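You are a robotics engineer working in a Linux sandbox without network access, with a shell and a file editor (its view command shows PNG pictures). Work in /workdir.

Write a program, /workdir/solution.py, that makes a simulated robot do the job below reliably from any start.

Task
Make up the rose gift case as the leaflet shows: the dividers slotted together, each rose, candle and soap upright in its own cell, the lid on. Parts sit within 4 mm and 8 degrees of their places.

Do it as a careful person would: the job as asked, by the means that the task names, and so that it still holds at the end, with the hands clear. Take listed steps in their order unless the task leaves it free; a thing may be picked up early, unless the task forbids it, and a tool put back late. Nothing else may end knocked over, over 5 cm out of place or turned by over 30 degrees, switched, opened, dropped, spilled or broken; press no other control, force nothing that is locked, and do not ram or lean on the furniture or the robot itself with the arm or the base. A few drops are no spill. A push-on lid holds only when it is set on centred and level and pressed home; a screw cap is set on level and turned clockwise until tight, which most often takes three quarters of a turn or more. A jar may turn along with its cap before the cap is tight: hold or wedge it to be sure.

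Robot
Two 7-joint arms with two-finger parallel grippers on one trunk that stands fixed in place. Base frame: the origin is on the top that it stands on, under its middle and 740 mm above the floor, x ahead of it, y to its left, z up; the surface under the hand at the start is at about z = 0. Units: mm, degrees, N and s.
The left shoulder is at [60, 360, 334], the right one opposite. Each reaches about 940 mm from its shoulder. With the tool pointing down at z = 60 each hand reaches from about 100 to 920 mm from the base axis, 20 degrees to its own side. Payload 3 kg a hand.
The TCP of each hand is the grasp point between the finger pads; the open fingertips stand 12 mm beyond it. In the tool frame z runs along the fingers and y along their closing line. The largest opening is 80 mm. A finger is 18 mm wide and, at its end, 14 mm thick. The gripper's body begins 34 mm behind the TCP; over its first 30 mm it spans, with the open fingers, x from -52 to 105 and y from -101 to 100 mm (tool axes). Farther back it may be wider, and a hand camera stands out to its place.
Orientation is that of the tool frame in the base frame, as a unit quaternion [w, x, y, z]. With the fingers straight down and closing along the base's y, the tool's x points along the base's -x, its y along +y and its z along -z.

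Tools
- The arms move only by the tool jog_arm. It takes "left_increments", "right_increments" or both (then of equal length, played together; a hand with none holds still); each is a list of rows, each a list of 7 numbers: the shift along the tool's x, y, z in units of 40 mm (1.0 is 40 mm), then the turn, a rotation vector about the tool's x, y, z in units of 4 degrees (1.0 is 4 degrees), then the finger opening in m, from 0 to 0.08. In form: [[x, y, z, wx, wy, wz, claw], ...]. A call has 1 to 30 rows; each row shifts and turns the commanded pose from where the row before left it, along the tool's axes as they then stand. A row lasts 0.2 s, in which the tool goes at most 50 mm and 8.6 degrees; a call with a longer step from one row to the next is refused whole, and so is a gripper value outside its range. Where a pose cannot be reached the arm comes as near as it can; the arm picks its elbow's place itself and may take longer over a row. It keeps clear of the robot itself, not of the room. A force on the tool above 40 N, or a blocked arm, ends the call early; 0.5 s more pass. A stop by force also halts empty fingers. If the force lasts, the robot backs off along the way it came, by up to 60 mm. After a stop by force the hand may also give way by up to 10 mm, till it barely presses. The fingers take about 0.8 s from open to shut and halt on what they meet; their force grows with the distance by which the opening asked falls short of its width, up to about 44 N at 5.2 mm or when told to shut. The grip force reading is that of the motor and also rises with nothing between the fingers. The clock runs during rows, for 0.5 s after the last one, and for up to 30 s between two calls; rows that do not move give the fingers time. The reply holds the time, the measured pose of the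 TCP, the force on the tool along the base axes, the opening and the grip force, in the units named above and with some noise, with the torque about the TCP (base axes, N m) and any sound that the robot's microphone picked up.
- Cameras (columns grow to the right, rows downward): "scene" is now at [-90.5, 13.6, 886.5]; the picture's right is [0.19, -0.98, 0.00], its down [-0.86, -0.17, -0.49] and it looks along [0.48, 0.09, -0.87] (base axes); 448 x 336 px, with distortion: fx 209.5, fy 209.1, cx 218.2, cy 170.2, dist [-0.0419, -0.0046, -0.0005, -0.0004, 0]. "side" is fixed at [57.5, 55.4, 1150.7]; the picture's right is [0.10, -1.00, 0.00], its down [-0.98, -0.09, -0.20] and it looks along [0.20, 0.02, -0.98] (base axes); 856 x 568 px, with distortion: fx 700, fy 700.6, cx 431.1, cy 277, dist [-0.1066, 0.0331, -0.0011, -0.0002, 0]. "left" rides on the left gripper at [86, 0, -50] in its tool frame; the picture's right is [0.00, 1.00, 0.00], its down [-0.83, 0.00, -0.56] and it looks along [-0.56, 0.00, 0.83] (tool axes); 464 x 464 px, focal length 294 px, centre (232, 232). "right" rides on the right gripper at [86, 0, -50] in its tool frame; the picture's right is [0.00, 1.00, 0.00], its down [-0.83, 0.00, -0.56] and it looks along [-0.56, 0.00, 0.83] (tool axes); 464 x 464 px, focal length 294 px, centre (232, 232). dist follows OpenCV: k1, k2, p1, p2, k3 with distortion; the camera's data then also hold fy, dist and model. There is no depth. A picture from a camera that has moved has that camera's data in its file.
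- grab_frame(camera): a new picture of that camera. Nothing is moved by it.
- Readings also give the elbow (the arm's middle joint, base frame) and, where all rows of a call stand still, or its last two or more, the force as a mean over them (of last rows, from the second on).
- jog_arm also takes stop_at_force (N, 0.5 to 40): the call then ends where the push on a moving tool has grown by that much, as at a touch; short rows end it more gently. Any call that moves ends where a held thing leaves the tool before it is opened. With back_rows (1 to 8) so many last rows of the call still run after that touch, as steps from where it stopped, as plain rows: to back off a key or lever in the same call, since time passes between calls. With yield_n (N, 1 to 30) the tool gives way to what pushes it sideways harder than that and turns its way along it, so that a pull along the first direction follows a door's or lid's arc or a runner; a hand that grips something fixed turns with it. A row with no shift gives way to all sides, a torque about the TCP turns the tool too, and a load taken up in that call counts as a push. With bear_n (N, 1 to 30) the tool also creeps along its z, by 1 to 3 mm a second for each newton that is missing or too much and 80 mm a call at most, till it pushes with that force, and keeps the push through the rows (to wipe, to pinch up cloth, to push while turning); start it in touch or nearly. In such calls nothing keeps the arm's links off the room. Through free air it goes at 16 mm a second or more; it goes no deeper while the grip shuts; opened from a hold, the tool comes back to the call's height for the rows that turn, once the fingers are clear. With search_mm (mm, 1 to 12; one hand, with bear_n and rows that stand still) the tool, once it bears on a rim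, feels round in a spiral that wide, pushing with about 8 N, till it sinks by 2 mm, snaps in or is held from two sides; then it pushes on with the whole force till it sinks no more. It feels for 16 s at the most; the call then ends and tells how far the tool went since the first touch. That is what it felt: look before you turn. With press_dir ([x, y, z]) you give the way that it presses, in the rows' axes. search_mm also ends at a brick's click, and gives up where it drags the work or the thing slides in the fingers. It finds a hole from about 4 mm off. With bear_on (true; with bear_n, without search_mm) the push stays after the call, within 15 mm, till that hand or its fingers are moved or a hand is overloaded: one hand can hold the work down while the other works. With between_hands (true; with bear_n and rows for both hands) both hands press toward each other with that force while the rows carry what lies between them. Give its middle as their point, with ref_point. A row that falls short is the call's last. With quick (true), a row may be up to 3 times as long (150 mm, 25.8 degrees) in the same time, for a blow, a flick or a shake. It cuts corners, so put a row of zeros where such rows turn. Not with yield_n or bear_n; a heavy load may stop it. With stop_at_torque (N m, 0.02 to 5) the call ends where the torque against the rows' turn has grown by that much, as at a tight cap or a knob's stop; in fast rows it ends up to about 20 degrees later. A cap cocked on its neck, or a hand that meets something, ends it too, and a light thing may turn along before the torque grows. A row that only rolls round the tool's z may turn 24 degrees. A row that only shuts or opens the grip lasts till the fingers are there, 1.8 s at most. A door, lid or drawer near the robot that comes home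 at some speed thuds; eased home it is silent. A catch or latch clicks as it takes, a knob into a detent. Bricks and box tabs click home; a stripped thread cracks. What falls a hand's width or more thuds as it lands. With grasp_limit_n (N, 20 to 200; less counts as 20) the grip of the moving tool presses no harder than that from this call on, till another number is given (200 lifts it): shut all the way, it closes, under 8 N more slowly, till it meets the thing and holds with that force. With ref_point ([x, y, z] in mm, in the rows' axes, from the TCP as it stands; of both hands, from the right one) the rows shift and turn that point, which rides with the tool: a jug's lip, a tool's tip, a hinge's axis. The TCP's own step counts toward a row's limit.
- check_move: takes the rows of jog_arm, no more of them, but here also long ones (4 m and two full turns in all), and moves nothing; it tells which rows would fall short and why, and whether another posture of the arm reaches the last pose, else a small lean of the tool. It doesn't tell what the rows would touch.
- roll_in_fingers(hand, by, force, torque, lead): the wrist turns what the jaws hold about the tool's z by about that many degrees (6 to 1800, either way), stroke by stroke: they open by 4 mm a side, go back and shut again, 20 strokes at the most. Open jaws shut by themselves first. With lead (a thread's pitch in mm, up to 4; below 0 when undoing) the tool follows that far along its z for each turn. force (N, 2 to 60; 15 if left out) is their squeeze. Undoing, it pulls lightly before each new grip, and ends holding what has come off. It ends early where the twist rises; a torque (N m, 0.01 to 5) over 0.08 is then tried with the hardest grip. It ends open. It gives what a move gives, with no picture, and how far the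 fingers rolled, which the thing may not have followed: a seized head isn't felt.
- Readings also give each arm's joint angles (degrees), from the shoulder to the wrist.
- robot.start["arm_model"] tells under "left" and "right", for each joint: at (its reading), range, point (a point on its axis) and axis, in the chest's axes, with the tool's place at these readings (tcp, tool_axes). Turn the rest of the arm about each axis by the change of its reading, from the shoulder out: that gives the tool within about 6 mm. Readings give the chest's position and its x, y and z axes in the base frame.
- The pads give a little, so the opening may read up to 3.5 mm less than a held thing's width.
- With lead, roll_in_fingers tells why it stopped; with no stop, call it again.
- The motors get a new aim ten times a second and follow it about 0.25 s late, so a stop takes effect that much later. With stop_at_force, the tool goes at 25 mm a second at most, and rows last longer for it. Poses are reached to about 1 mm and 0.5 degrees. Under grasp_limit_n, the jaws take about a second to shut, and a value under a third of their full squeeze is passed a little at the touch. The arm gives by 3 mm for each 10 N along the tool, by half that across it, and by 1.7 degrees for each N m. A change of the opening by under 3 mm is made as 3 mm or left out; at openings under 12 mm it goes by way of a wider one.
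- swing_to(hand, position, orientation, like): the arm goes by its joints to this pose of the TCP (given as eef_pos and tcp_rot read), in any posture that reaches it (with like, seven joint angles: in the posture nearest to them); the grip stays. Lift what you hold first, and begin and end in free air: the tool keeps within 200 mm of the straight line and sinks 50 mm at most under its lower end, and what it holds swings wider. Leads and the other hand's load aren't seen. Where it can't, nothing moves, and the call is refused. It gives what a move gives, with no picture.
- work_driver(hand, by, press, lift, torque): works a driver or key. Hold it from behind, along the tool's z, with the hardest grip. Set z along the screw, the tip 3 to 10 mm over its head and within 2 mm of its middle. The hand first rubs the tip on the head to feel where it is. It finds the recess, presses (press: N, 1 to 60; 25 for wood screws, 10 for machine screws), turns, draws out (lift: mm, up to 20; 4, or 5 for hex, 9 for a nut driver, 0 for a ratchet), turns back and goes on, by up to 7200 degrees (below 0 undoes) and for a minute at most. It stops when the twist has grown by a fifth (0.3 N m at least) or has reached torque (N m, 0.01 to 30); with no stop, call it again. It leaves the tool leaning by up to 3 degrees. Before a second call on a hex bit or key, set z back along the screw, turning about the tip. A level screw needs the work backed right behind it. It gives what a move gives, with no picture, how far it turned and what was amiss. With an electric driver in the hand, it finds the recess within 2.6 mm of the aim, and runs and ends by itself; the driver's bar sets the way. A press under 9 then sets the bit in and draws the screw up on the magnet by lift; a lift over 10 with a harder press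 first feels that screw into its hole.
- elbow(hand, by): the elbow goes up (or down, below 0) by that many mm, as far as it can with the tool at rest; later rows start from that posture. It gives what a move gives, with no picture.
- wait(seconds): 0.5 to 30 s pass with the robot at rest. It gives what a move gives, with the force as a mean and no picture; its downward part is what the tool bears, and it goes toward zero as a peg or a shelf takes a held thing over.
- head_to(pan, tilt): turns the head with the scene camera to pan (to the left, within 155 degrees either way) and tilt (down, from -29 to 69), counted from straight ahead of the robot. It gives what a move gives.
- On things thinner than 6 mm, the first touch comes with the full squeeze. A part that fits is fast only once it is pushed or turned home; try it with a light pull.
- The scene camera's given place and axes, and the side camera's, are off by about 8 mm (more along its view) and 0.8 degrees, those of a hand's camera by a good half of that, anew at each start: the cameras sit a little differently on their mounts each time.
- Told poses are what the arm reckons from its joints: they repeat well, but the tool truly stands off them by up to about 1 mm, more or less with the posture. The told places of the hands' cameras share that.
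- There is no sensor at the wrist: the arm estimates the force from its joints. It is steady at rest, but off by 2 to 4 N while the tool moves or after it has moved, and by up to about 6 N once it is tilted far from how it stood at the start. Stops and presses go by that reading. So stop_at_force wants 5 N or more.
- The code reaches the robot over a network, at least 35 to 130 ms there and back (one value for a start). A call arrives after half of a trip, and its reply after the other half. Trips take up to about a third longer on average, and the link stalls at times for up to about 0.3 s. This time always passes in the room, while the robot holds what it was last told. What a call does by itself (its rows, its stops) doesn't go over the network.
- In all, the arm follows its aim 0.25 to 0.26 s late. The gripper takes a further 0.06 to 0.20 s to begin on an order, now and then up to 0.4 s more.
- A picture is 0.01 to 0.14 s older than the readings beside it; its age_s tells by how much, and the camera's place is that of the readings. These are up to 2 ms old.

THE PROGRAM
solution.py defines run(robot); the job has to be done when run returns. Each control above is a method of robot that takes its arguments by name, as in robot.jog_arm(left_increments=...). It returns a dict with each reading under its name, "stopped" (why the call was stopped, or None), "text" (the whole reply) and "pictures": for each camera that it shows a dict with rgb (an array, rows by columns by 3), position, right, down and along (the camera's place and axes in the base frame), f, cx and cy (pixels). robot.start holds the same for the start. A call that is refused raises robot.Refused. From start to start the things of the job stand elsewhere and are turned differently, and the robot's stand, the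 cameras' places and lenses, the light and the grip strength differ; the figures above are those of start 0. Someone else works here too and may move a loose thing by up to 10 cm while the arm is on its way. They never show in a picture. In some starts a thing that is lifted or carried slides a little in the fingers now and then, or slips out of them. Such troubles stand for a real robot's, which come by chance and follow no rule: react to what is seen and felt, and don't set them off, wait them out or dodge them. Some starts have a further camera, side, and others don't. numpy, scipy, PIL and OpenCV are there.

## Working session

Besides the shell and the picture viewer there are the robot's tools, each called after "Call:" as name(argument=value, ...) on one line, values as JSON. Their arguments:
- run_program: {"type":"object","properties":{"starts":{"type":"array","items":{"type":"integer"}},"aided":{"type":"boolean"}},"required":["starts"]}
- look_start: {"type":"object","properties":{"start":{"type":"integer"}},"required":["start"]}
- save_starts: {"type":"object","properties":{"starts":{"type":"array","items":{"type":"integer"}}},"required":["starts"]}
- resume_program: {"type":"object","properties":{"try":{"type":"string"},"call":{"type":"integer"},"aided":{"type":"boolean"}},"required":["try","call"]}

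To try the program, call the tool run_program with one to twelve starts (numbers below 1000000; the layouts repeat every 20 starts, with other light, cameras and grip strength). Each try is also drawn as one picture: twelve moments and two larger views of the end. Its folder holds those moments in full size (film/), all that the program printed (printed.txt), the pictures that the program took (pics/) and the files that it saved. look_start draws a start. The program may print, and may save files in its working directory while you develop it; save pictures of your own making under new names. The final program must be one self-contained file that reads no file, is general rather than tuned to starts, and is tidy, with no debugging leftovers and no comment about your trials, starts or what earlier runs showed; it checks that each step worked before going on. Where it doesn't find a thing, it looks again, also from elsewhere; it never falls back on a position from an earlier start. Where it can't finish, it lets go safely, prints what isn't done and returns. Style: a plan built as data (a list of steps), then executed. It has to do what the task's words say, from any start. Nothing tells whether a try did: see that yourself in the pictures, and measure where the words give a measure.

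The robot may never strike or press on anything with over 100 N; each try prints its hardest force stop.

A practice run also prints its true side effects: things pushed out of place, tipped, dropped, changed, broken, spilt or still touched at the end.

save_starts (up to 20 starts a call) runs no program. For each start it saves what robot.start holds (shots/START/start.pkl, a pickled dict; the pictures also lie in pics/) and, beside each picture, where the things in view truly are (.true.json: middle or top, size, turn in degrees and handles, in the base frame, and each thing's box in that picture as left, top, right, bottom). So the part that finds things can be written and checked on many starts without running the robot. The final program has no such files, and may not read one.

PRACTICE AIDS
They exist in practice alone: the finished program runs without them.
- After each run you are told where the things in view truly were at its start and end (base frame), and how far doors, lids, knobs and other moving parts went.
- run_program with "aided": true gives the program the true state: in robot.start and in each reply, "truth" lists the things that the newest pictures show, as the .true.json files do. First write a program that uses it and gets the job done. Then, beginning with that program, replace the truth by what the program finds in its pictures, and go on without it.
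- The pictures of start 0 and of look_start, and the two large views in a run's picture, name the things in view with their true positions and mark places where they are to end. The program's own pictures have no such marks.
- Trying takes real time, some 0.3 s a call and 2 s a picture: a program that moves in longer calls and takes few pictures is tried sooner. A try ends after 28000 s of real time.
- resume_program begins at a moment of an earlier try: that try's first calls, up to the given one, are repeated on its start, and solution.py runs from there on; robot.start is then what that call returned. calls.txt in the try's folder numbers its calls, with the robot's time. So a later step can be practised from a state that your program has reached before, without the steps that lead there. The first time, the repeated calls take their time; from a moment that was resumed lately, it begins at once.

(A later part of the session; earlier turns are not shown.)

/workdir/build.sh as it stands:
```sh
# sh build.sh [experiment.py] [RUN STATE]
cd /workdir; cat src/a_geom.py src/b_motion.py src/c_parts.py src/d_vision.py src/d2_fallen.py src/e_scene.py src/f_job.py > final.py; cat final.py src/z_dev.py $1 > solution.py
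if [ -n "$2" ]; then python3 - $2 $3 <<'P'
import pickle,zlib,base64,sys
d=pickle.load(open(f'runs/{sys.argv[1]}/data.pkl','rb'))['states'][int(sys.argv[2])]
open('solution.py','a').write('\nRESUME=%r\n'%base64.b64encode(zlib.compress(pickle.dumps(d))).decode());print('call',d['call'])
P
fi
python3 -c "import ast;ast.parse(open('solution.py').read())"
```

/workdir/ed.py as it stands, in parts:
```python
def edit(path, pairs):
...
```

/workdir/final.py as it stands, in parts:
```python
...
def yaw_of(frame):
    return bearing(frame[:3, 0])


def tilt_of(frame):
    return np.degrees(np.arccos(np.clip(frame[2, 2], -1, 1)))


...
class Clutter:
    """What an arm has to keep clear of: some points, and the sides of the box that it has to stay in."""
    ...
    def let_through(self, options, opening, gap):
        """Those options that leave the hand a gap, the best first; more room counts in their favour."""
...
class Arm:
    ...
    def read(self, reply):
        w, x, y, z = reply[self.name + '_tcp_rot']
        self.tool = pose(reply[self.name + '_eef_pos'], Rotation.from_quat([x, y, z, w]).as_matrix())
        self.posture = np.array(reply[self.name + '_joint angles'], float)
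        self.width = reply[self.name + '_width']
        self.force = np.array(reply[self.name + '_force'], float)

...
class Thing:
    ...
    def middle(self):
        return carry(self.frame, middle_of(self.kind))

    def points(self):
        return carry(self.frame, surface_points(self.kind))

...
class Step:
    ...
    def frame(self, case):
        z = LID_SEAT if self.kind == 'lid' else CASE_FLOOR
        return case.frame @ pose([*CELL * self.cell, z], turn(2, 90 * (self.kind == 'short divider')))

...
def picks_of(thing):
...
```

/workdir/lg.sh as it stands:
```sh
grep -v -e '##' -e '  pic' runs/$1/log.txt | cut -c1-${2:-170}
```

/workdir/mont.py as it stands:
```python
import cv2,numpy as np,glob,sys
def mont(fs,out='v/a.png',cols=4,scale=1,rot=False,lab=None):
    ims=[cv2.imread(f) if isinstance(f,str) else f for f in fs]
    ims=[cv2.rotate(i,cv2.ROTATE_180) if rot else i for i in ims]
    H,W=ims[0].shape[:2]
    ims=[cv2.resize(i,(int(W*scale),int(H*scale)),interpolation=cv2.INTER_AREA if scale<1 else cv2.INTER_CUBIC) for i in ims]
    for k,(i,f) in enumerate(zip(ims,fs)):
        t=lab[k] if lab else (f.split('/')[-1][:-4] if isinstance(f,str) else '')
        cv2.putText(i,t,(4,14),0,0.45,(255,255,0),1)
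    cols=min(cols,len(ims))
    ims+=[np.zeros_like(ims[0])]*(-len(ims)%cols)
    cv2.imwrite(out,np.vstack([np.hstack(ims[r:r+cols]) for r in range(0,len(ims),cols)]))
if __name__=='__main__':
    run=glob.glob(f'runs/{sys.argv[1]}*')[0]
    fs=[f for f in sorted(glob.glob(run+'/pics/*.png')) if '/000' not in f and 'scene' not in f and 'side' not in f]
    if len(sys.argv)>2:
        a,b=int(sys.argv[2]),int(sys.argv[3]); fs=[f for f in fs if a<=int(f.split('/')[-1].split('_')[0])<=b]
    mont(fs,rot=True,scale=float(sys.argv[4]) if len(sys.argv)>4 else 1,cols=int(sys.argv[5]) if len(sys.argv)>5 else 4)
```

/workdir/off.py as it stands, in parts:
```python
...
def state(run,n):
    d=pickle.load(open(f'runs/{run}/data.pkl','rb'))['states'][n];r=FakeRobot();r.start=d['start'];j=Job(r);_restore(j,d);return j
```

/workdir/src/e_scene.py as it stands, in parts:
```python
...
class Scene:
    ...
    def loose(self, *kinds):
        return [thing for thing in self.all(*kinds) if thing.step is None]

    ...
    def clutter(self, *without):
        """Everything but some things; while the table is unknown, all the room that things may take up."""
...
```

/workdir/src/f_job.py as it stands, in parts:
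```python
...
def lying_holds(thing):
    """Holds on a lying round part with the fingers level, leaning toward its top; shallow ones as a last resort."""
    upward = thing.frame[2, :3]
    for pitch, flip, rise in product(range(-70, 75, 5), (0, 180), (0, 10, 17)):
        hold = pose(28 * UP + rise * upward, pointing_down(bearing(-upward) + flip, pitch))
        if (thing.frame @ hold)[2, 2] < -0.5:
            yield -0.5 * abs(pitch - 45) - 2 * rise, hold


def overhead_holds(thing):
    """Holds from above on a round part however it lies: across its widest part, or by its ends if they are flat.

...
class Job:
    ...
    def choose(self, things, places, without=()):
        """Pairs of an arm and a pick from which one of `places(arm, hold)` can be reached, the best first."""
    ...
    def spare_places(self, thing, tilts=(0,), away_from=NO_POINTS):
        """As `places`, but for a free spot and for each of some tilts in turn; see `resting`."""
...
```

Call:
resume_program(try="023_start16", call=926, aided=true)

```text
start 16: the program ran to its end; ended at 1592 s after 210 calls; force stops 0; side effects: none; picture: runs/024_start16/film.png
truly, at the start (base frame, mm): gift case middle [350.0, 55.0, 16.0], turned -90.0 degrees; long divider middle [200.0, 296.0, 21.0], turned -84.0 degrees; short divider middle [228.0, -248.0, 21.0], turned -86.0 degrees; long divider middle [240.0, 300.0, 21.0], turned -84.0 degrees; short divider middle [268.0, -245.0, 21.0], turned -86.0 degrees; votive candle middle [327.0, -150.0, 28.0], turned 104.0 degrees; votive candle middle [328.0, -240.0, 28.0], turned -86.0 degrees; rose bloom middle [334.0, -318.0, 29.0], turned -86.0 degrees; rose bloom middle [387.0, -119.0, 29.0], turned -131.0 degrees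; rose bloom middle [433.0, -195.0, 29.0], turned -153.0 degrees; rose bloom middle [439.0, -289.0, 29.0], turned -51.0 degrees; round soap middle [475.0, -97.0, 24.0], turned 146.0 degrees; round soap middle [496.0, -229.0, 27.0], turned 4.0 degrees; rose bloom middle [514.0, -378.0, 18.0], turned -132.0 degrees; clear case lid middle [366.0, 296.0, 48.0], turned 7.0 degrees; gift case leaflet middle [635.0, 55.0, 133.0], turned -90.0 degrees
truly, at the end (base frame, mm): gift case middle [350.0, 55.0, 16.0], turned -90.0 degrees; long divider middle [323.0, 55.0, 18.0], turned -90.0 degrees; short divider middle [350.0, 24.0, 18.0], turned 0.0 degrees; long divider middle [378.0, 55.0, 18.0], turned -90.0 degrees; short divider middle [351.0, 86.0, 18.0], turned -180.0 degrees; votive candle middle [350.0, -7.0, 25.0], turned 134.0 degrees; votive candle middle [350.0, 116.0, 25.0], turned -158.0 degrees; rose bloom middle [404.0, -5.0, 26.0], turned 105.0 degrees; rose bloom middle [295.0, -6.0, 26.0], turned -128.0 degrees; rose bloom middle [294.0, 115.0, 26.0], turned -133.0 degrees; rose bloom middle [405.0, 116.0, 26.0], turned -63.0 degrees; round soap middle [405.0, 53.0, 24.0], turned 162.0 degrees; round soap middle [296.0, 55.0, 24.0], turned 38.0 degrees; rose bloom middle [350.0, 55.0, 26.0], turned -48.0 degrees; clear case lid middle [350.0, 55.0, 52.0], turned -90.0 degrees
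The gift case is made up.
```

```bash
cd /workdir; cat off.py; cat dev.py | head -60; cat > t61.py <<'E'
exec(open('off.py').read())
j=state('019_start19',9)
s=j.scene
for t in s.things: print(t.kind,t.middle().round(),round(tilt_of(t.frame)),t.frame[:3,2].round(2),round(yaw_of(t.frame)),t.step,t.fallen)
c=[t for t in s.loose('candle')][0]
ps=picks_of(c);print(len(ps))
for t in s.things:
    if t is c: continue
    cl=Clutter(t.points(),s.room)
    n=len(cl.let_through(ps,53,2))
    if n<len(ps): print(t.kind,t.middle().round(),n)
print(len(Clutter(np.array([[0,0,900.]]),s.room).let_through(ps,53,2)))
print(len(s.clutter(*s.things).let_through(ps,53,2)))
E
python3 t61.py
```

```text
exec(open('dev.py').read());exec(open('src/f_job.py').read())
def SNAP(*a): pass
_z=open('src/z_dev.py').read();exec(_z[_z.index('_ARM ='):_z.index('def MARK')])
class FakeRobot:
    class Refused(Exception): pass
def state(run,n):
    d=pickle.load(open(f'runs/{run}/data.pkl','rb'))['states'][n];r=FakeRobot();r.start=d['start'];j=Job(r);_restore(j,d);return j
import pickle,glob,time,sys
for f in("a_geom","b_motion","c_parts","d_vision","d2_fallen","e_scene"): exec(open(f'src/{f}.py').read())
from mont import mont
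np.set_printoptions(linewidth=200,suppress=True,precision=2)
def LOG(*a): pass
class FA:
    def __init__(s): s.lens=np.zeros(6);s.cast=np.zeros(2)
def load(r):
    D=pickle.load(open(r,'rb'));A={'left':FA(),'right':FA()};V={'left':[],'right':[]}
    for d in D['data']:
        a=A[d['hand']];a.tool=d['tool'];a.width=d['width'];v=View(d['pic'],a);v.tag=d['tag'];v.raw=d['pic']['rgb'];V[d['hand']].append(v)
    T={}
    for t in D['truth']: T.setdefault(t['name'],[]).append(t)
    return A,V,T
def tagged(V,*t): return [v for v in V if v.tag in t]
RUNS=sorted(glob.glob('runs/00[56]*/data.pkl'))
def dots(im,v,P,c=(0,255,0),k=1):
    for p in (v.project(P)+.5)*k-.5:
        if abs(p).max()<3000: cv2.circle(im,tuple((p*8).round().astype(int)),4,c,-1,shift=3)
def bgr(v,k=1): return cv2.resize(v.raw[...,::-1],None,fx=k,fy=k,interpolation=cv2.INTER_CUBIC)
def loadcal(r):
    cal=pickle.load(open('v/cal.pkl','rb'));A,V,T=load(r)
    for h in A:
        A[h].cast,A[h].lens,c=cal[r,h]
        for v in V[h]: v.refresh()
    return A,V,T,c
def crop(v,P,mm,size=300,pts=None):
    c=v.project(np.array(P,float));z=norm(v.eye-P);k=size/(mm*294/z)
    M=np.array([[k,0,size/2-k*c[0]],[0,k,size/2-k*c[1]]]);im=cv2.warpAffine(v.raw[...,::-1],M,(size,size),flags=cv2.INTER_CUBIC)
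    if pts is not None:
        for p in (v.project(pts)-c)*k+size/2: cv2.circle(im,tuple((p*8).round().astype(int)),5,(0,255,0),-1,shift=3)
    return im
PAL=np.array([(90,160,210),(60,70,110),(160,255,255),(255,255,255),(200,150,130),(255,60,170),(0,0,255),(0,160,0),(0,140,255)],'u1')
def labcrop(v,P,mm,size=300,pts=None):
    raw=v.raw;v.raw=PAL[v.labels][...,::-1].copy();v.raw[v.free<.5]//=2;im=crop(v,P,mm,size,pts);v.raw=raw;return im
def rep(run):
    D=pickle.load(open(glob.glob(f'runs/{run}/data.pkl')[0],'rb'))
    class L(list):
        def __getitem__(s,k):
            if isinstance(k,slice): return [s[i] for i in range(*k.indices(len(s)))]
            d=list.__getitem__(s,k)
            if 'v' not in d:
                a=FA();a.tool=d['tool'];a.width=d['width'];a.name=d['hand']
                last=[e for e in D['data'] if e['hand']==d['hand']][-1];a.lens=last['lens'];a.cast=last['cast']
                p=dict(d['pic']);p['rgb']=cv2.imdecode(p['rgb'],1);v=View(p,a);v.raw=p['rgb'];v.tag=d['tag'];v.truth=d['truth'] or [];v.things=[Thing(*t) for t in d['things']];v.held=d['held'];v.n=k;d['v']=v
            return d['v']
    return L(D['data'])
def solids(v,*k): return [t.points() for t in v.things if t.kind in k]
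case [331.  98.   0.] 0 [0. 0. 1.] 71 None False
leaflet [534.  56.   0.] 0 [0. 0. 1.] 0 None False
lid [431. 460.   7.] 3 [0.03 0.04 1.  ] 97 None False
white rose [ 547. -338.   22.] 88 [1.   0.06 0.04] -54 None False
holder [265. 412.   8.] 0 [0. 0. 1.] 86 None False
long divider [306. 109.  18.] 0 [0. 0. 1.] 71 long divider at (0, 0.5) False
holder [224. 415.   8.] 0 [0. 0. 1.] 86 None False
long divider [358.  91.  18.] 0 [0. 0. 1.] 71 long divider at (0, -0.5) False
holder [ 270. -230.    8.] 0 [0. 0. 1.] 90 None False
short divider [341. 127.  18.] 0 [-0.  0.  1.] 161 short divider at (0.5, 0) False
holder [ 230. -230.    8.] 0 [0. 0. 1.] 90 None False
short divider [321.  69.  18.] 0 [-0.  0.  1.] 161 short divider at (-0.5, 0) False
red rose [ 314. -318.   28.] 0 [0. 0. 1.] 0 None False
red rose [ 402. -308.   28.] 0 [0. 0. 1.] 0 None False
red rose [ 403. -231.   28.] 0 [0. 0. 1.] 0 None False
soap [ 485. -240.   28.] 0 [0. 0. 1.] 0 None False
candle [351. 155.  26.] 0 [0. 0. 1.] 71 candle at (1, 0) False
red rose [ 402. -152.   28.] 0 [0. 0. 1.] 0 None False
soap [ 494. -142.   28.] 0 [0. 0. 1.] 0 None False
candle [463. -49.  20.] 97 [ 0.68  0.72 -0.12] -50 None False
42
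case [331.  98.   0.] 27
leaflet [534.  56.   0.] 0
lid [431. 460.   7.] 27
white rose [ 547. -338.   22.] 27
holder [265. 412.   8.] 27
long divider [306. 109.  18.] 27
holder [224. 415.   8.] 27
long divider [358.  91.  18.] 27
holder [ 270. -230.    8.] 27
short divider [341. 127.  18.] 27
holder [ 230. -230.    8.] 27
short divider [321.  69.  18.] 27
red rose [ 314. -318.   28.] 27
red rose [ 402. -308.   28.] 27
red rose [ 403. -231.   28.] 27
soap [ 485. -240.   28.] 27
candle [351. 155.  26.] 27
red rose [ 402. -152.   28.] 27
soap [ 494. -142.   28.] 27
27
27
```

```bash
cd /workdir; python3 - <<'E'
exec(open('ed.py').read())
edit('src/f_job.py',[('''    """Holds on a lying round part with the fingers level, leaning toward its top; shallow ones as a last resort."""
''','''    """Holds on a lying round part with the fingers level: best deep and leaning toward its top, else from above."""
'''),('''            yield -0.5 * abs(pitch - 45) - 2 * rise, hold

''','''            yield -0.5 * abs(pitch - 45) - 2 * rise, hold
    for score, hold in overhead_holds(thing):
        yield score - 80, hold

''')])
E
cat > t61.py <<'E'
exec(open('off.py').read())
def LOG(*a): print(*a)
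j=state('019_start19',9)
s=j.scene
c=[t for t in s.loose('candle')][0]
for tilts in ((0,),(90,)):
    t0=time.time()
    for a,p in j.choose([c],j.spare_places(c,tilts)): print(tilts,a.name,p.hold[:3,3],p.way[1][:3,2],p.way[1][:3,1],p.posture)
    print(time.time()-t0)
E
python3 t61.py; sh build.sh "" 019_start19 9
```

```text
choose 36 []
6.298192977905273
choose 36 [('r', -20), ('r', -61), ('r', -24), ('l', -14), ('l', -15), ('l', -17)]
(90,) left [-5.47 -5.76 19.05] [-0.  0. -1.] [0.55 0.83 0.  ] [ 49.6   26.63  -4.03 121.95   3.46  31.52   9.58]
(90,) left [-5.47 -5.76 19.05] [-0.  0. -1.] [0.8 0.6 0. ] [ 42.53  26.59   2.8  121.96  -2.4   31.49  -6.4 ]
(90,) left [-5.47 -5.76 19.05] [-0.  0. -1.] [0.69 0.73 0.  ] [ 42.53  26.59   2.8  121.96  -2.4   31.49   3.6 ]
(90,) right [-5.47 -5.76 19.05] [-0.  0. -1.] [0.55 0.83 0.  ] [ 40.67  18.95  -2.78 135.53   2.1   25.56  69.63]
(90,) right [-5.47 -5.76 19.05] [-0.  0. -1.] [-0.73  0.69 -0.  ] [ 33.52  18.97   3.79 135.52  -2.85  25.58  -6.85]
(90,) right [-5.47 -5.76 19.05] [-0.  0. -1.] [ 0.73 -0.69  0.  ] [  33.52   18.97    3.79  135.52   -2.85   25.58 -186.85]
3.097672462463379
call 339
```

Call:
resume_program(try="019_start19", call=339, aided=true)

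```text
start 19: the program ran to its end; ended at 1236 s after 540 calls; force stops 0; side effects: none; picture: runs/025_start19/film.png
truly, at the start (base frame, mm): gift case middle [332.0, 98.0, 16.0], turned 71.0 degrees; long divider middle [225.0, 416.0, 21.0], turned -94.0 degrees; short divider middle [230.0, -230.0, 21.0], turned -90.0 degrees; long divider middle [265.0, 413.0, 21.0], turned -94.0 degrees; short divider middle [270.0, -230.0, 21.0], turned -90.0 degrees; votive candle middle [342.0, -142.0, 28.0], turned 99.0 degrees; votive candle middle [345.0, -231.0, 28.0], turned 8.0 degrees; rose bloom middle [314.0, -318.0, 29.0], turned -146.0 degrees; rose bloom middle [403.0, -152.0, 29.0], turned -90.0 degrees; rose bloom middle [403.0, -230.0, 29.0], turned -90.0 degrees; rose bloom middle [403.0, -308.0, 29.0], turned -90.0 degrees; round soap middle [494.0, -141.0, 27.0], turned -36.0 degrees; round soap middle [485.0, -240.0, 27.0], turned 17.0 degrees; rose bloom middle [549.0, -338.0, 18.0], turned -41.0 degrees; clear case lid middle [432.0, 461.0, 47.0], turned -83.0 degrees; gift case leaflet middle [635.0, 55.0, 133.0], turned -90.0 degrees
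truly, at the end (base frame, mm): gift case middle [331.0, 97.0, 16.0], turned 71.0 degrees; long divider middle [357.0, 88.0, 18.0], turned -109.0 degrees; short divider middle [321.0, 69.0, 18.0], turned 161.0 degrees; long divider middle [305.0, 106.0, 18.0], turned -109.0 degrees; short divider middle [341.0, 126.0, 18.0], turned 161.0 degrees; votive candle middle [351.0, 154.0, 25.0], turned 112.0 degrees; votive candle middle [311.0, 39.0, 25.0], turned -3.0 degrees; rose bloom middle [363.0, 22.0, 26.0], turned -138.0 degrees; rose bloom middle [299.0, 172.0, 26.0], turned -158.0 degrees; rose bloom middle [403.0, 136.0, 26.0], turned -97.0 degrees; rose bloom middle [258.0, 58.0, 26.0], turned 179.0 degrees; round soap middle [279.0, 116.0, 24.0], turned -22.0 degrees; round soap middle [383.0, 80.0, 24.0], turned 16.0 degrees; rose bloom middle [331.0, 97.0, 26.0], turned -99.0 degrees; clear case lid middle [331.0, 98.0, 52.0], turned -109.0 degrees
candle at (-1, 0): the candle is not where it was
candle at (-1, 0): the fingers met something on their way to the candle
The gift case is made up.
```

```bash
cd /workdir; ls runs | tail -3; sh lg.sh 025_start19 200 | head -120
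```

```text
023_start16
024_start16
025_start19
===== candle at (-1, 0)
  state 0 call 339 
found [('red rose', 402.0, -152.0, 28.0, 0), ('soap', 493.0, -141.0, 28.0, 0)]
TROUBLE the candle is not where it was 
===== candle at (-1, 0)
  state 1 call 347 
case [-0.3 -0.2  0.2 -0.   0.  -0.1] 0.91
in the case candle 0.95 [370.6  28.7  24.1] 90.74
===== candle at (-1, 0)
  state 2 call 368 
choose 12 []
choose 12 []
choose 12 [('r', 62), ('r', 59), ('r', 59), ('l', 51), ('l', 50), ('l', 49)]
hold right candle [370.6  28.7  24.1] [-0.4 20.4 19.7] 89.26 -88.93 [ 52.6  15.2  -1.2 138.    0.7  26.8  64.3]
gripped 33.6
put down at [314.9 -74.9  38.4] 179.24
left 0.7
===== candle at (-1, 0)
  state 3 call 385 
found [('red rose', 402.0, -230.0, 28.0, 0), ('red rose', 403.0, -152.0, 28.0, 0), ('soap', 494.0, -142.0, 28.0, 0), ('candle', 315.0, -74.0, 23.0, 94)]
close rating 0.84
closely [315.1 -74.8  19.3] 93.95 [ 0.7 -0.7 -0.1]
choose 45 []
choose 56 [('r', 59), ('l', -14)]
choose 72 [('r', 97), ('r', 96), ('r', 96), ('l', 96), ('l', 95), ('l', 94)]
hold right red rose [ 402.8 -152.5   28. ] [ 0.  0. 39.] 180.0 -165.0 [ 35.1   3.3  -3.8 156.1   0.6  20.6  15.7]
round (array([-0.3,  0.4,  0.6]), np.float64(0.7744117869300073), np.float32(0.9880864))
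gripped 39.2
put down at [ 440.  -400.1   38.9] 179.89
left 1.4
===== candle at (-1, 0)
  state 4 call 419 
found [('red rose', 314.0, -318.0, 28.0, 0), ('soap', 494.0, -141.0, 28.0, 0), ('candle', 315.0, -74.0, 22.0, 101)]
close rating 0.92
closely [315.1 -75.2  19.8] 91.72 [ 0.7 -0.7 -0. ]
choose 67 [('r', 55), ('r', 48), ('r', 51), ('l', 28), ('l', 23), ('l', 21)]
hold right candle [315.1 -75.2  19.8] [ 0.  0. 28.] 115.0 -90.46 [ -35.8   25.4   65.8  156.2    7.6   20.4 -112.7]
round (array([0.1, 1.3, 0.1]), np.float64(0.9961198375381031), np.float32(0.628025))
TROUBLE the fingers met something on their way to the candle 
===== candle at (-1, 0)
  state 5 call 449 
===== candle at (-1, 0)
  state 6 call 456 
found [('red rose', 403.0, -230.0, 28.0, 0), ('soap', 494.0, -142.0, 28.0, 0), ('candle', 315.0, -74.0, 22.0, 94)]
close rating 0.82
closely [315.3 -75.1  19.2] 93.09 [ 0.7 -0.7 -0.1]
choose 57 [('r', 44), ('r', 34), ('r', 38), ('l', 36), ('l', 26), ('l', 26)]
hold right candle [315.3 -75.1  19.2] [-0.2 10.  27.5] 115.0 -88.85 [ -40.4   25.9   69.6  156.3    7.3   22.3 -112.6]
round (array([-0.2,  0.7,  1.1]), np.float64(0.9047327579303202), np.float32(0.6910087))
gripped 37.0
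put down at [ 340.  -165.4   35.7] 115.22
left 0.5
===== candle at (-1, 0)
  state 7 call 490 
found [('red rose', 314.0, -318.0, 28.0, 0), ('red rose', 403.0, -230.0, 28.0, 0), ('soap', 485.0, -240.0, 28.0, 0), ('soap', 494.0, -141.0, 28.0, 0), ('candle', 340.0, -177.0, 28.0, 0), ('white rose'
close rating 0.92
closely [ 340.1 -176.8   28. ] 0.0 [0. 0. 1.]
choose 72 [('r', 48), ('r', 90), ('r', 82), ('l', 122), ('l', 118), ('l', 116)]
hold left candle [ 340.1 -176.8   28. ] [ 0.  0. 39.] 180.0 90.0 [ 60.1  28.2   2.4 115.2  -1.9  36.6 -26.3]
round (array([0.6, 0.2, 0.6]), np.float64(0.33876952489284445), np.float32(0.97069323))
gripped 37.2
case [-0.8  0.6  0.1  0.   0.   0. ] 0.83
lowered [-1.9  2.5  1.8] [-0.3  0.2  0.2]
case [ 0.5 -0.  -0.4  0.  -0.   0.1] 0.77
in cell candle [-0.4  0.4] 0.84 1.0
offset 0.57
===== soap at (0, 1)
  state 8 call 530 
found [('red rose', 402.0, -230.0, 28.0, 0), ('soap', 485.0, -240.0, 28.0, 0), ('soap', 494.0, -141.0, 28.0, 0)]
choose 206 [('r', 155), ('r', 155), ('r', 155), ('l', 113), ('l', 113), ('l', 112)]
hold right soap [ 493.6 -140.7   28. ] [ 0.   0.  33.5] 180.0 -165.0 [ 23.4  14.3   3.2 140.3  -1.8  25.5  13.1]
round (array([ 0. ,  0.1, -0.4]), np.float64(0.5744114904238806), np.float32(0.9929218))
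gripped 39.5
case [-0.6  0.1 -0.  -0.   0.  -0.3] 0.8
lowered [1.4 0.2 0.7] [0.5 0.2 0.2]
case [-0.4 -0.4 -0.  -0.   0.   0. ] 0.79
in cell soap [0.8 0. ] 0.73 1.0
offset 0.8
===== soap at (0, -1)
  state 9 call 564 
found [('red rose', 403.0, -308.0, 28.0, 0), ('red rose', 403.0, -230.0, 28.0, 0), ('soap', 485.0, -240.0, 28.0, 0), ('white rose', 547.0, -337.0, 21.0, 92)]
choose 144 [('r', 155), ('r', 155), ('r', 155), ('l', 144), ('l', 144), ('l', 144)]
hold right soap [ 485.2 -239.6   28. ] [ 0.   0.  33.5] 180.0 -150.0 [ 10.6   9.2   4.9 148.6  -2.   22.2 -12.7]
round (array([-0.1, -0. , -0.3]), np.float64(0.4947317654772654), np.float32(0.9897282))
gripped 40.3
case [ 0.3  0.6 -0.4  0.   0.   0.2] 0.76
lowered [ 2.6 -0.5 -0.7] [ 0.4  1.3 -0.1]
case [-0.1 -0.7 -0.  -0.   0.  -0.2] 0.8
in cell soap [0.8 0.4] 0.72 1.0
offset 0.89
===== white rose at (0, 0)
  state 10 call 598 
found [('red rose', 404.0, -230.0, 28.0, 0), ('red rose', 403.0, -308.0, 28.0, 0), ('red rose', 440.0, -401.0, 20.0, 0), ('red rose', 313.0, -316.0, 28.0, 0), ('white rose', 549.0, -338.0, 20.0, 76)]
close rating 0.99
closely [ 549.  -337.    15.1] 76.46 [1.  0.1 0.2]
choose 36 [('r', -58)]
hold right white rose [ 549.  -337.    15.1] [-0.2 13.6 36.3] 103.54 -89.35 [   3.5   17.6   -0.7  137.     0.5   25.5 -180.8]
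round (array([0.4, 0.2, 2.4]), np.float64(1.5013545953390575), np.float32(0.9986595))
gripped 39.5
put down at [ 415.1 -136.5   43.7] 103.77
left 1.2
===== white rose at (0, 0)
  state 11 call 635 
found [('red rose', 402.0, -309.0, 28.0, 0), ('red rose', 402.0, -230.0, 28.0, 0), ('white rose', 411.0, -148.0, 28.0, 0)]
choose 72 [('r', 116), ('r', 116), ('r', 116), ('l', 98), ('l', 97), ('l', 97)]
hold right white rose [ 411.  -148.1   28. ] [ 0.  0. 39.] 180.0 -150.0 [ 34.9   4.4  -3.6 154.4   0.8  21.1   0.6]
round (array([-0. ,  0.2, -0.2]), np.float64(0.7592559296060513), np.float32(0.98297334))
gripped 39.2
case [ 0.2  0.4 -0.5  0.   0.1 -0.1] 0.85
lowered [ 0.4 -0.8  1.7] [ 0.1 -0.3 -0.1]
case [-0.2 -0.4 -0.2 -0.   0.   0. ] 0.85
in cell white rose [0.  0.4] 0.36 0.99
offset 0.4
===== red rose at (1, 1)
  state 12 call 668 
found [('red rose', 313.0, -317.0, 28.0, 0), ('red rose', 439.0, -400.0, 20.0, 0), ('red rose', 402.0, -230.0, 28.0, 0), ('red rose', 402.0, -308.0, 28.0, 0)]
choose 288 [('r', 93), ('r', 93), ('r', 93), ('l', 38), ('l', 38), ('l', 38)]
hold right red rose [ 439.1 -400.5   20. ] [ 0.  0. 39.] 180.0 180.0 [  2.1   2.6  -7.9 159.5   1.1  18.   -6.9]
round (array([-0.1,  0.4,  1.4]), np.float64(0.5836608855923703), np.float32(0.9808129))
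gripped 39.5
```

```bash
cd /workdir; sh build.sh; cp -r src src_026; grep -c RESUME= solution.py
```

```text
0
```

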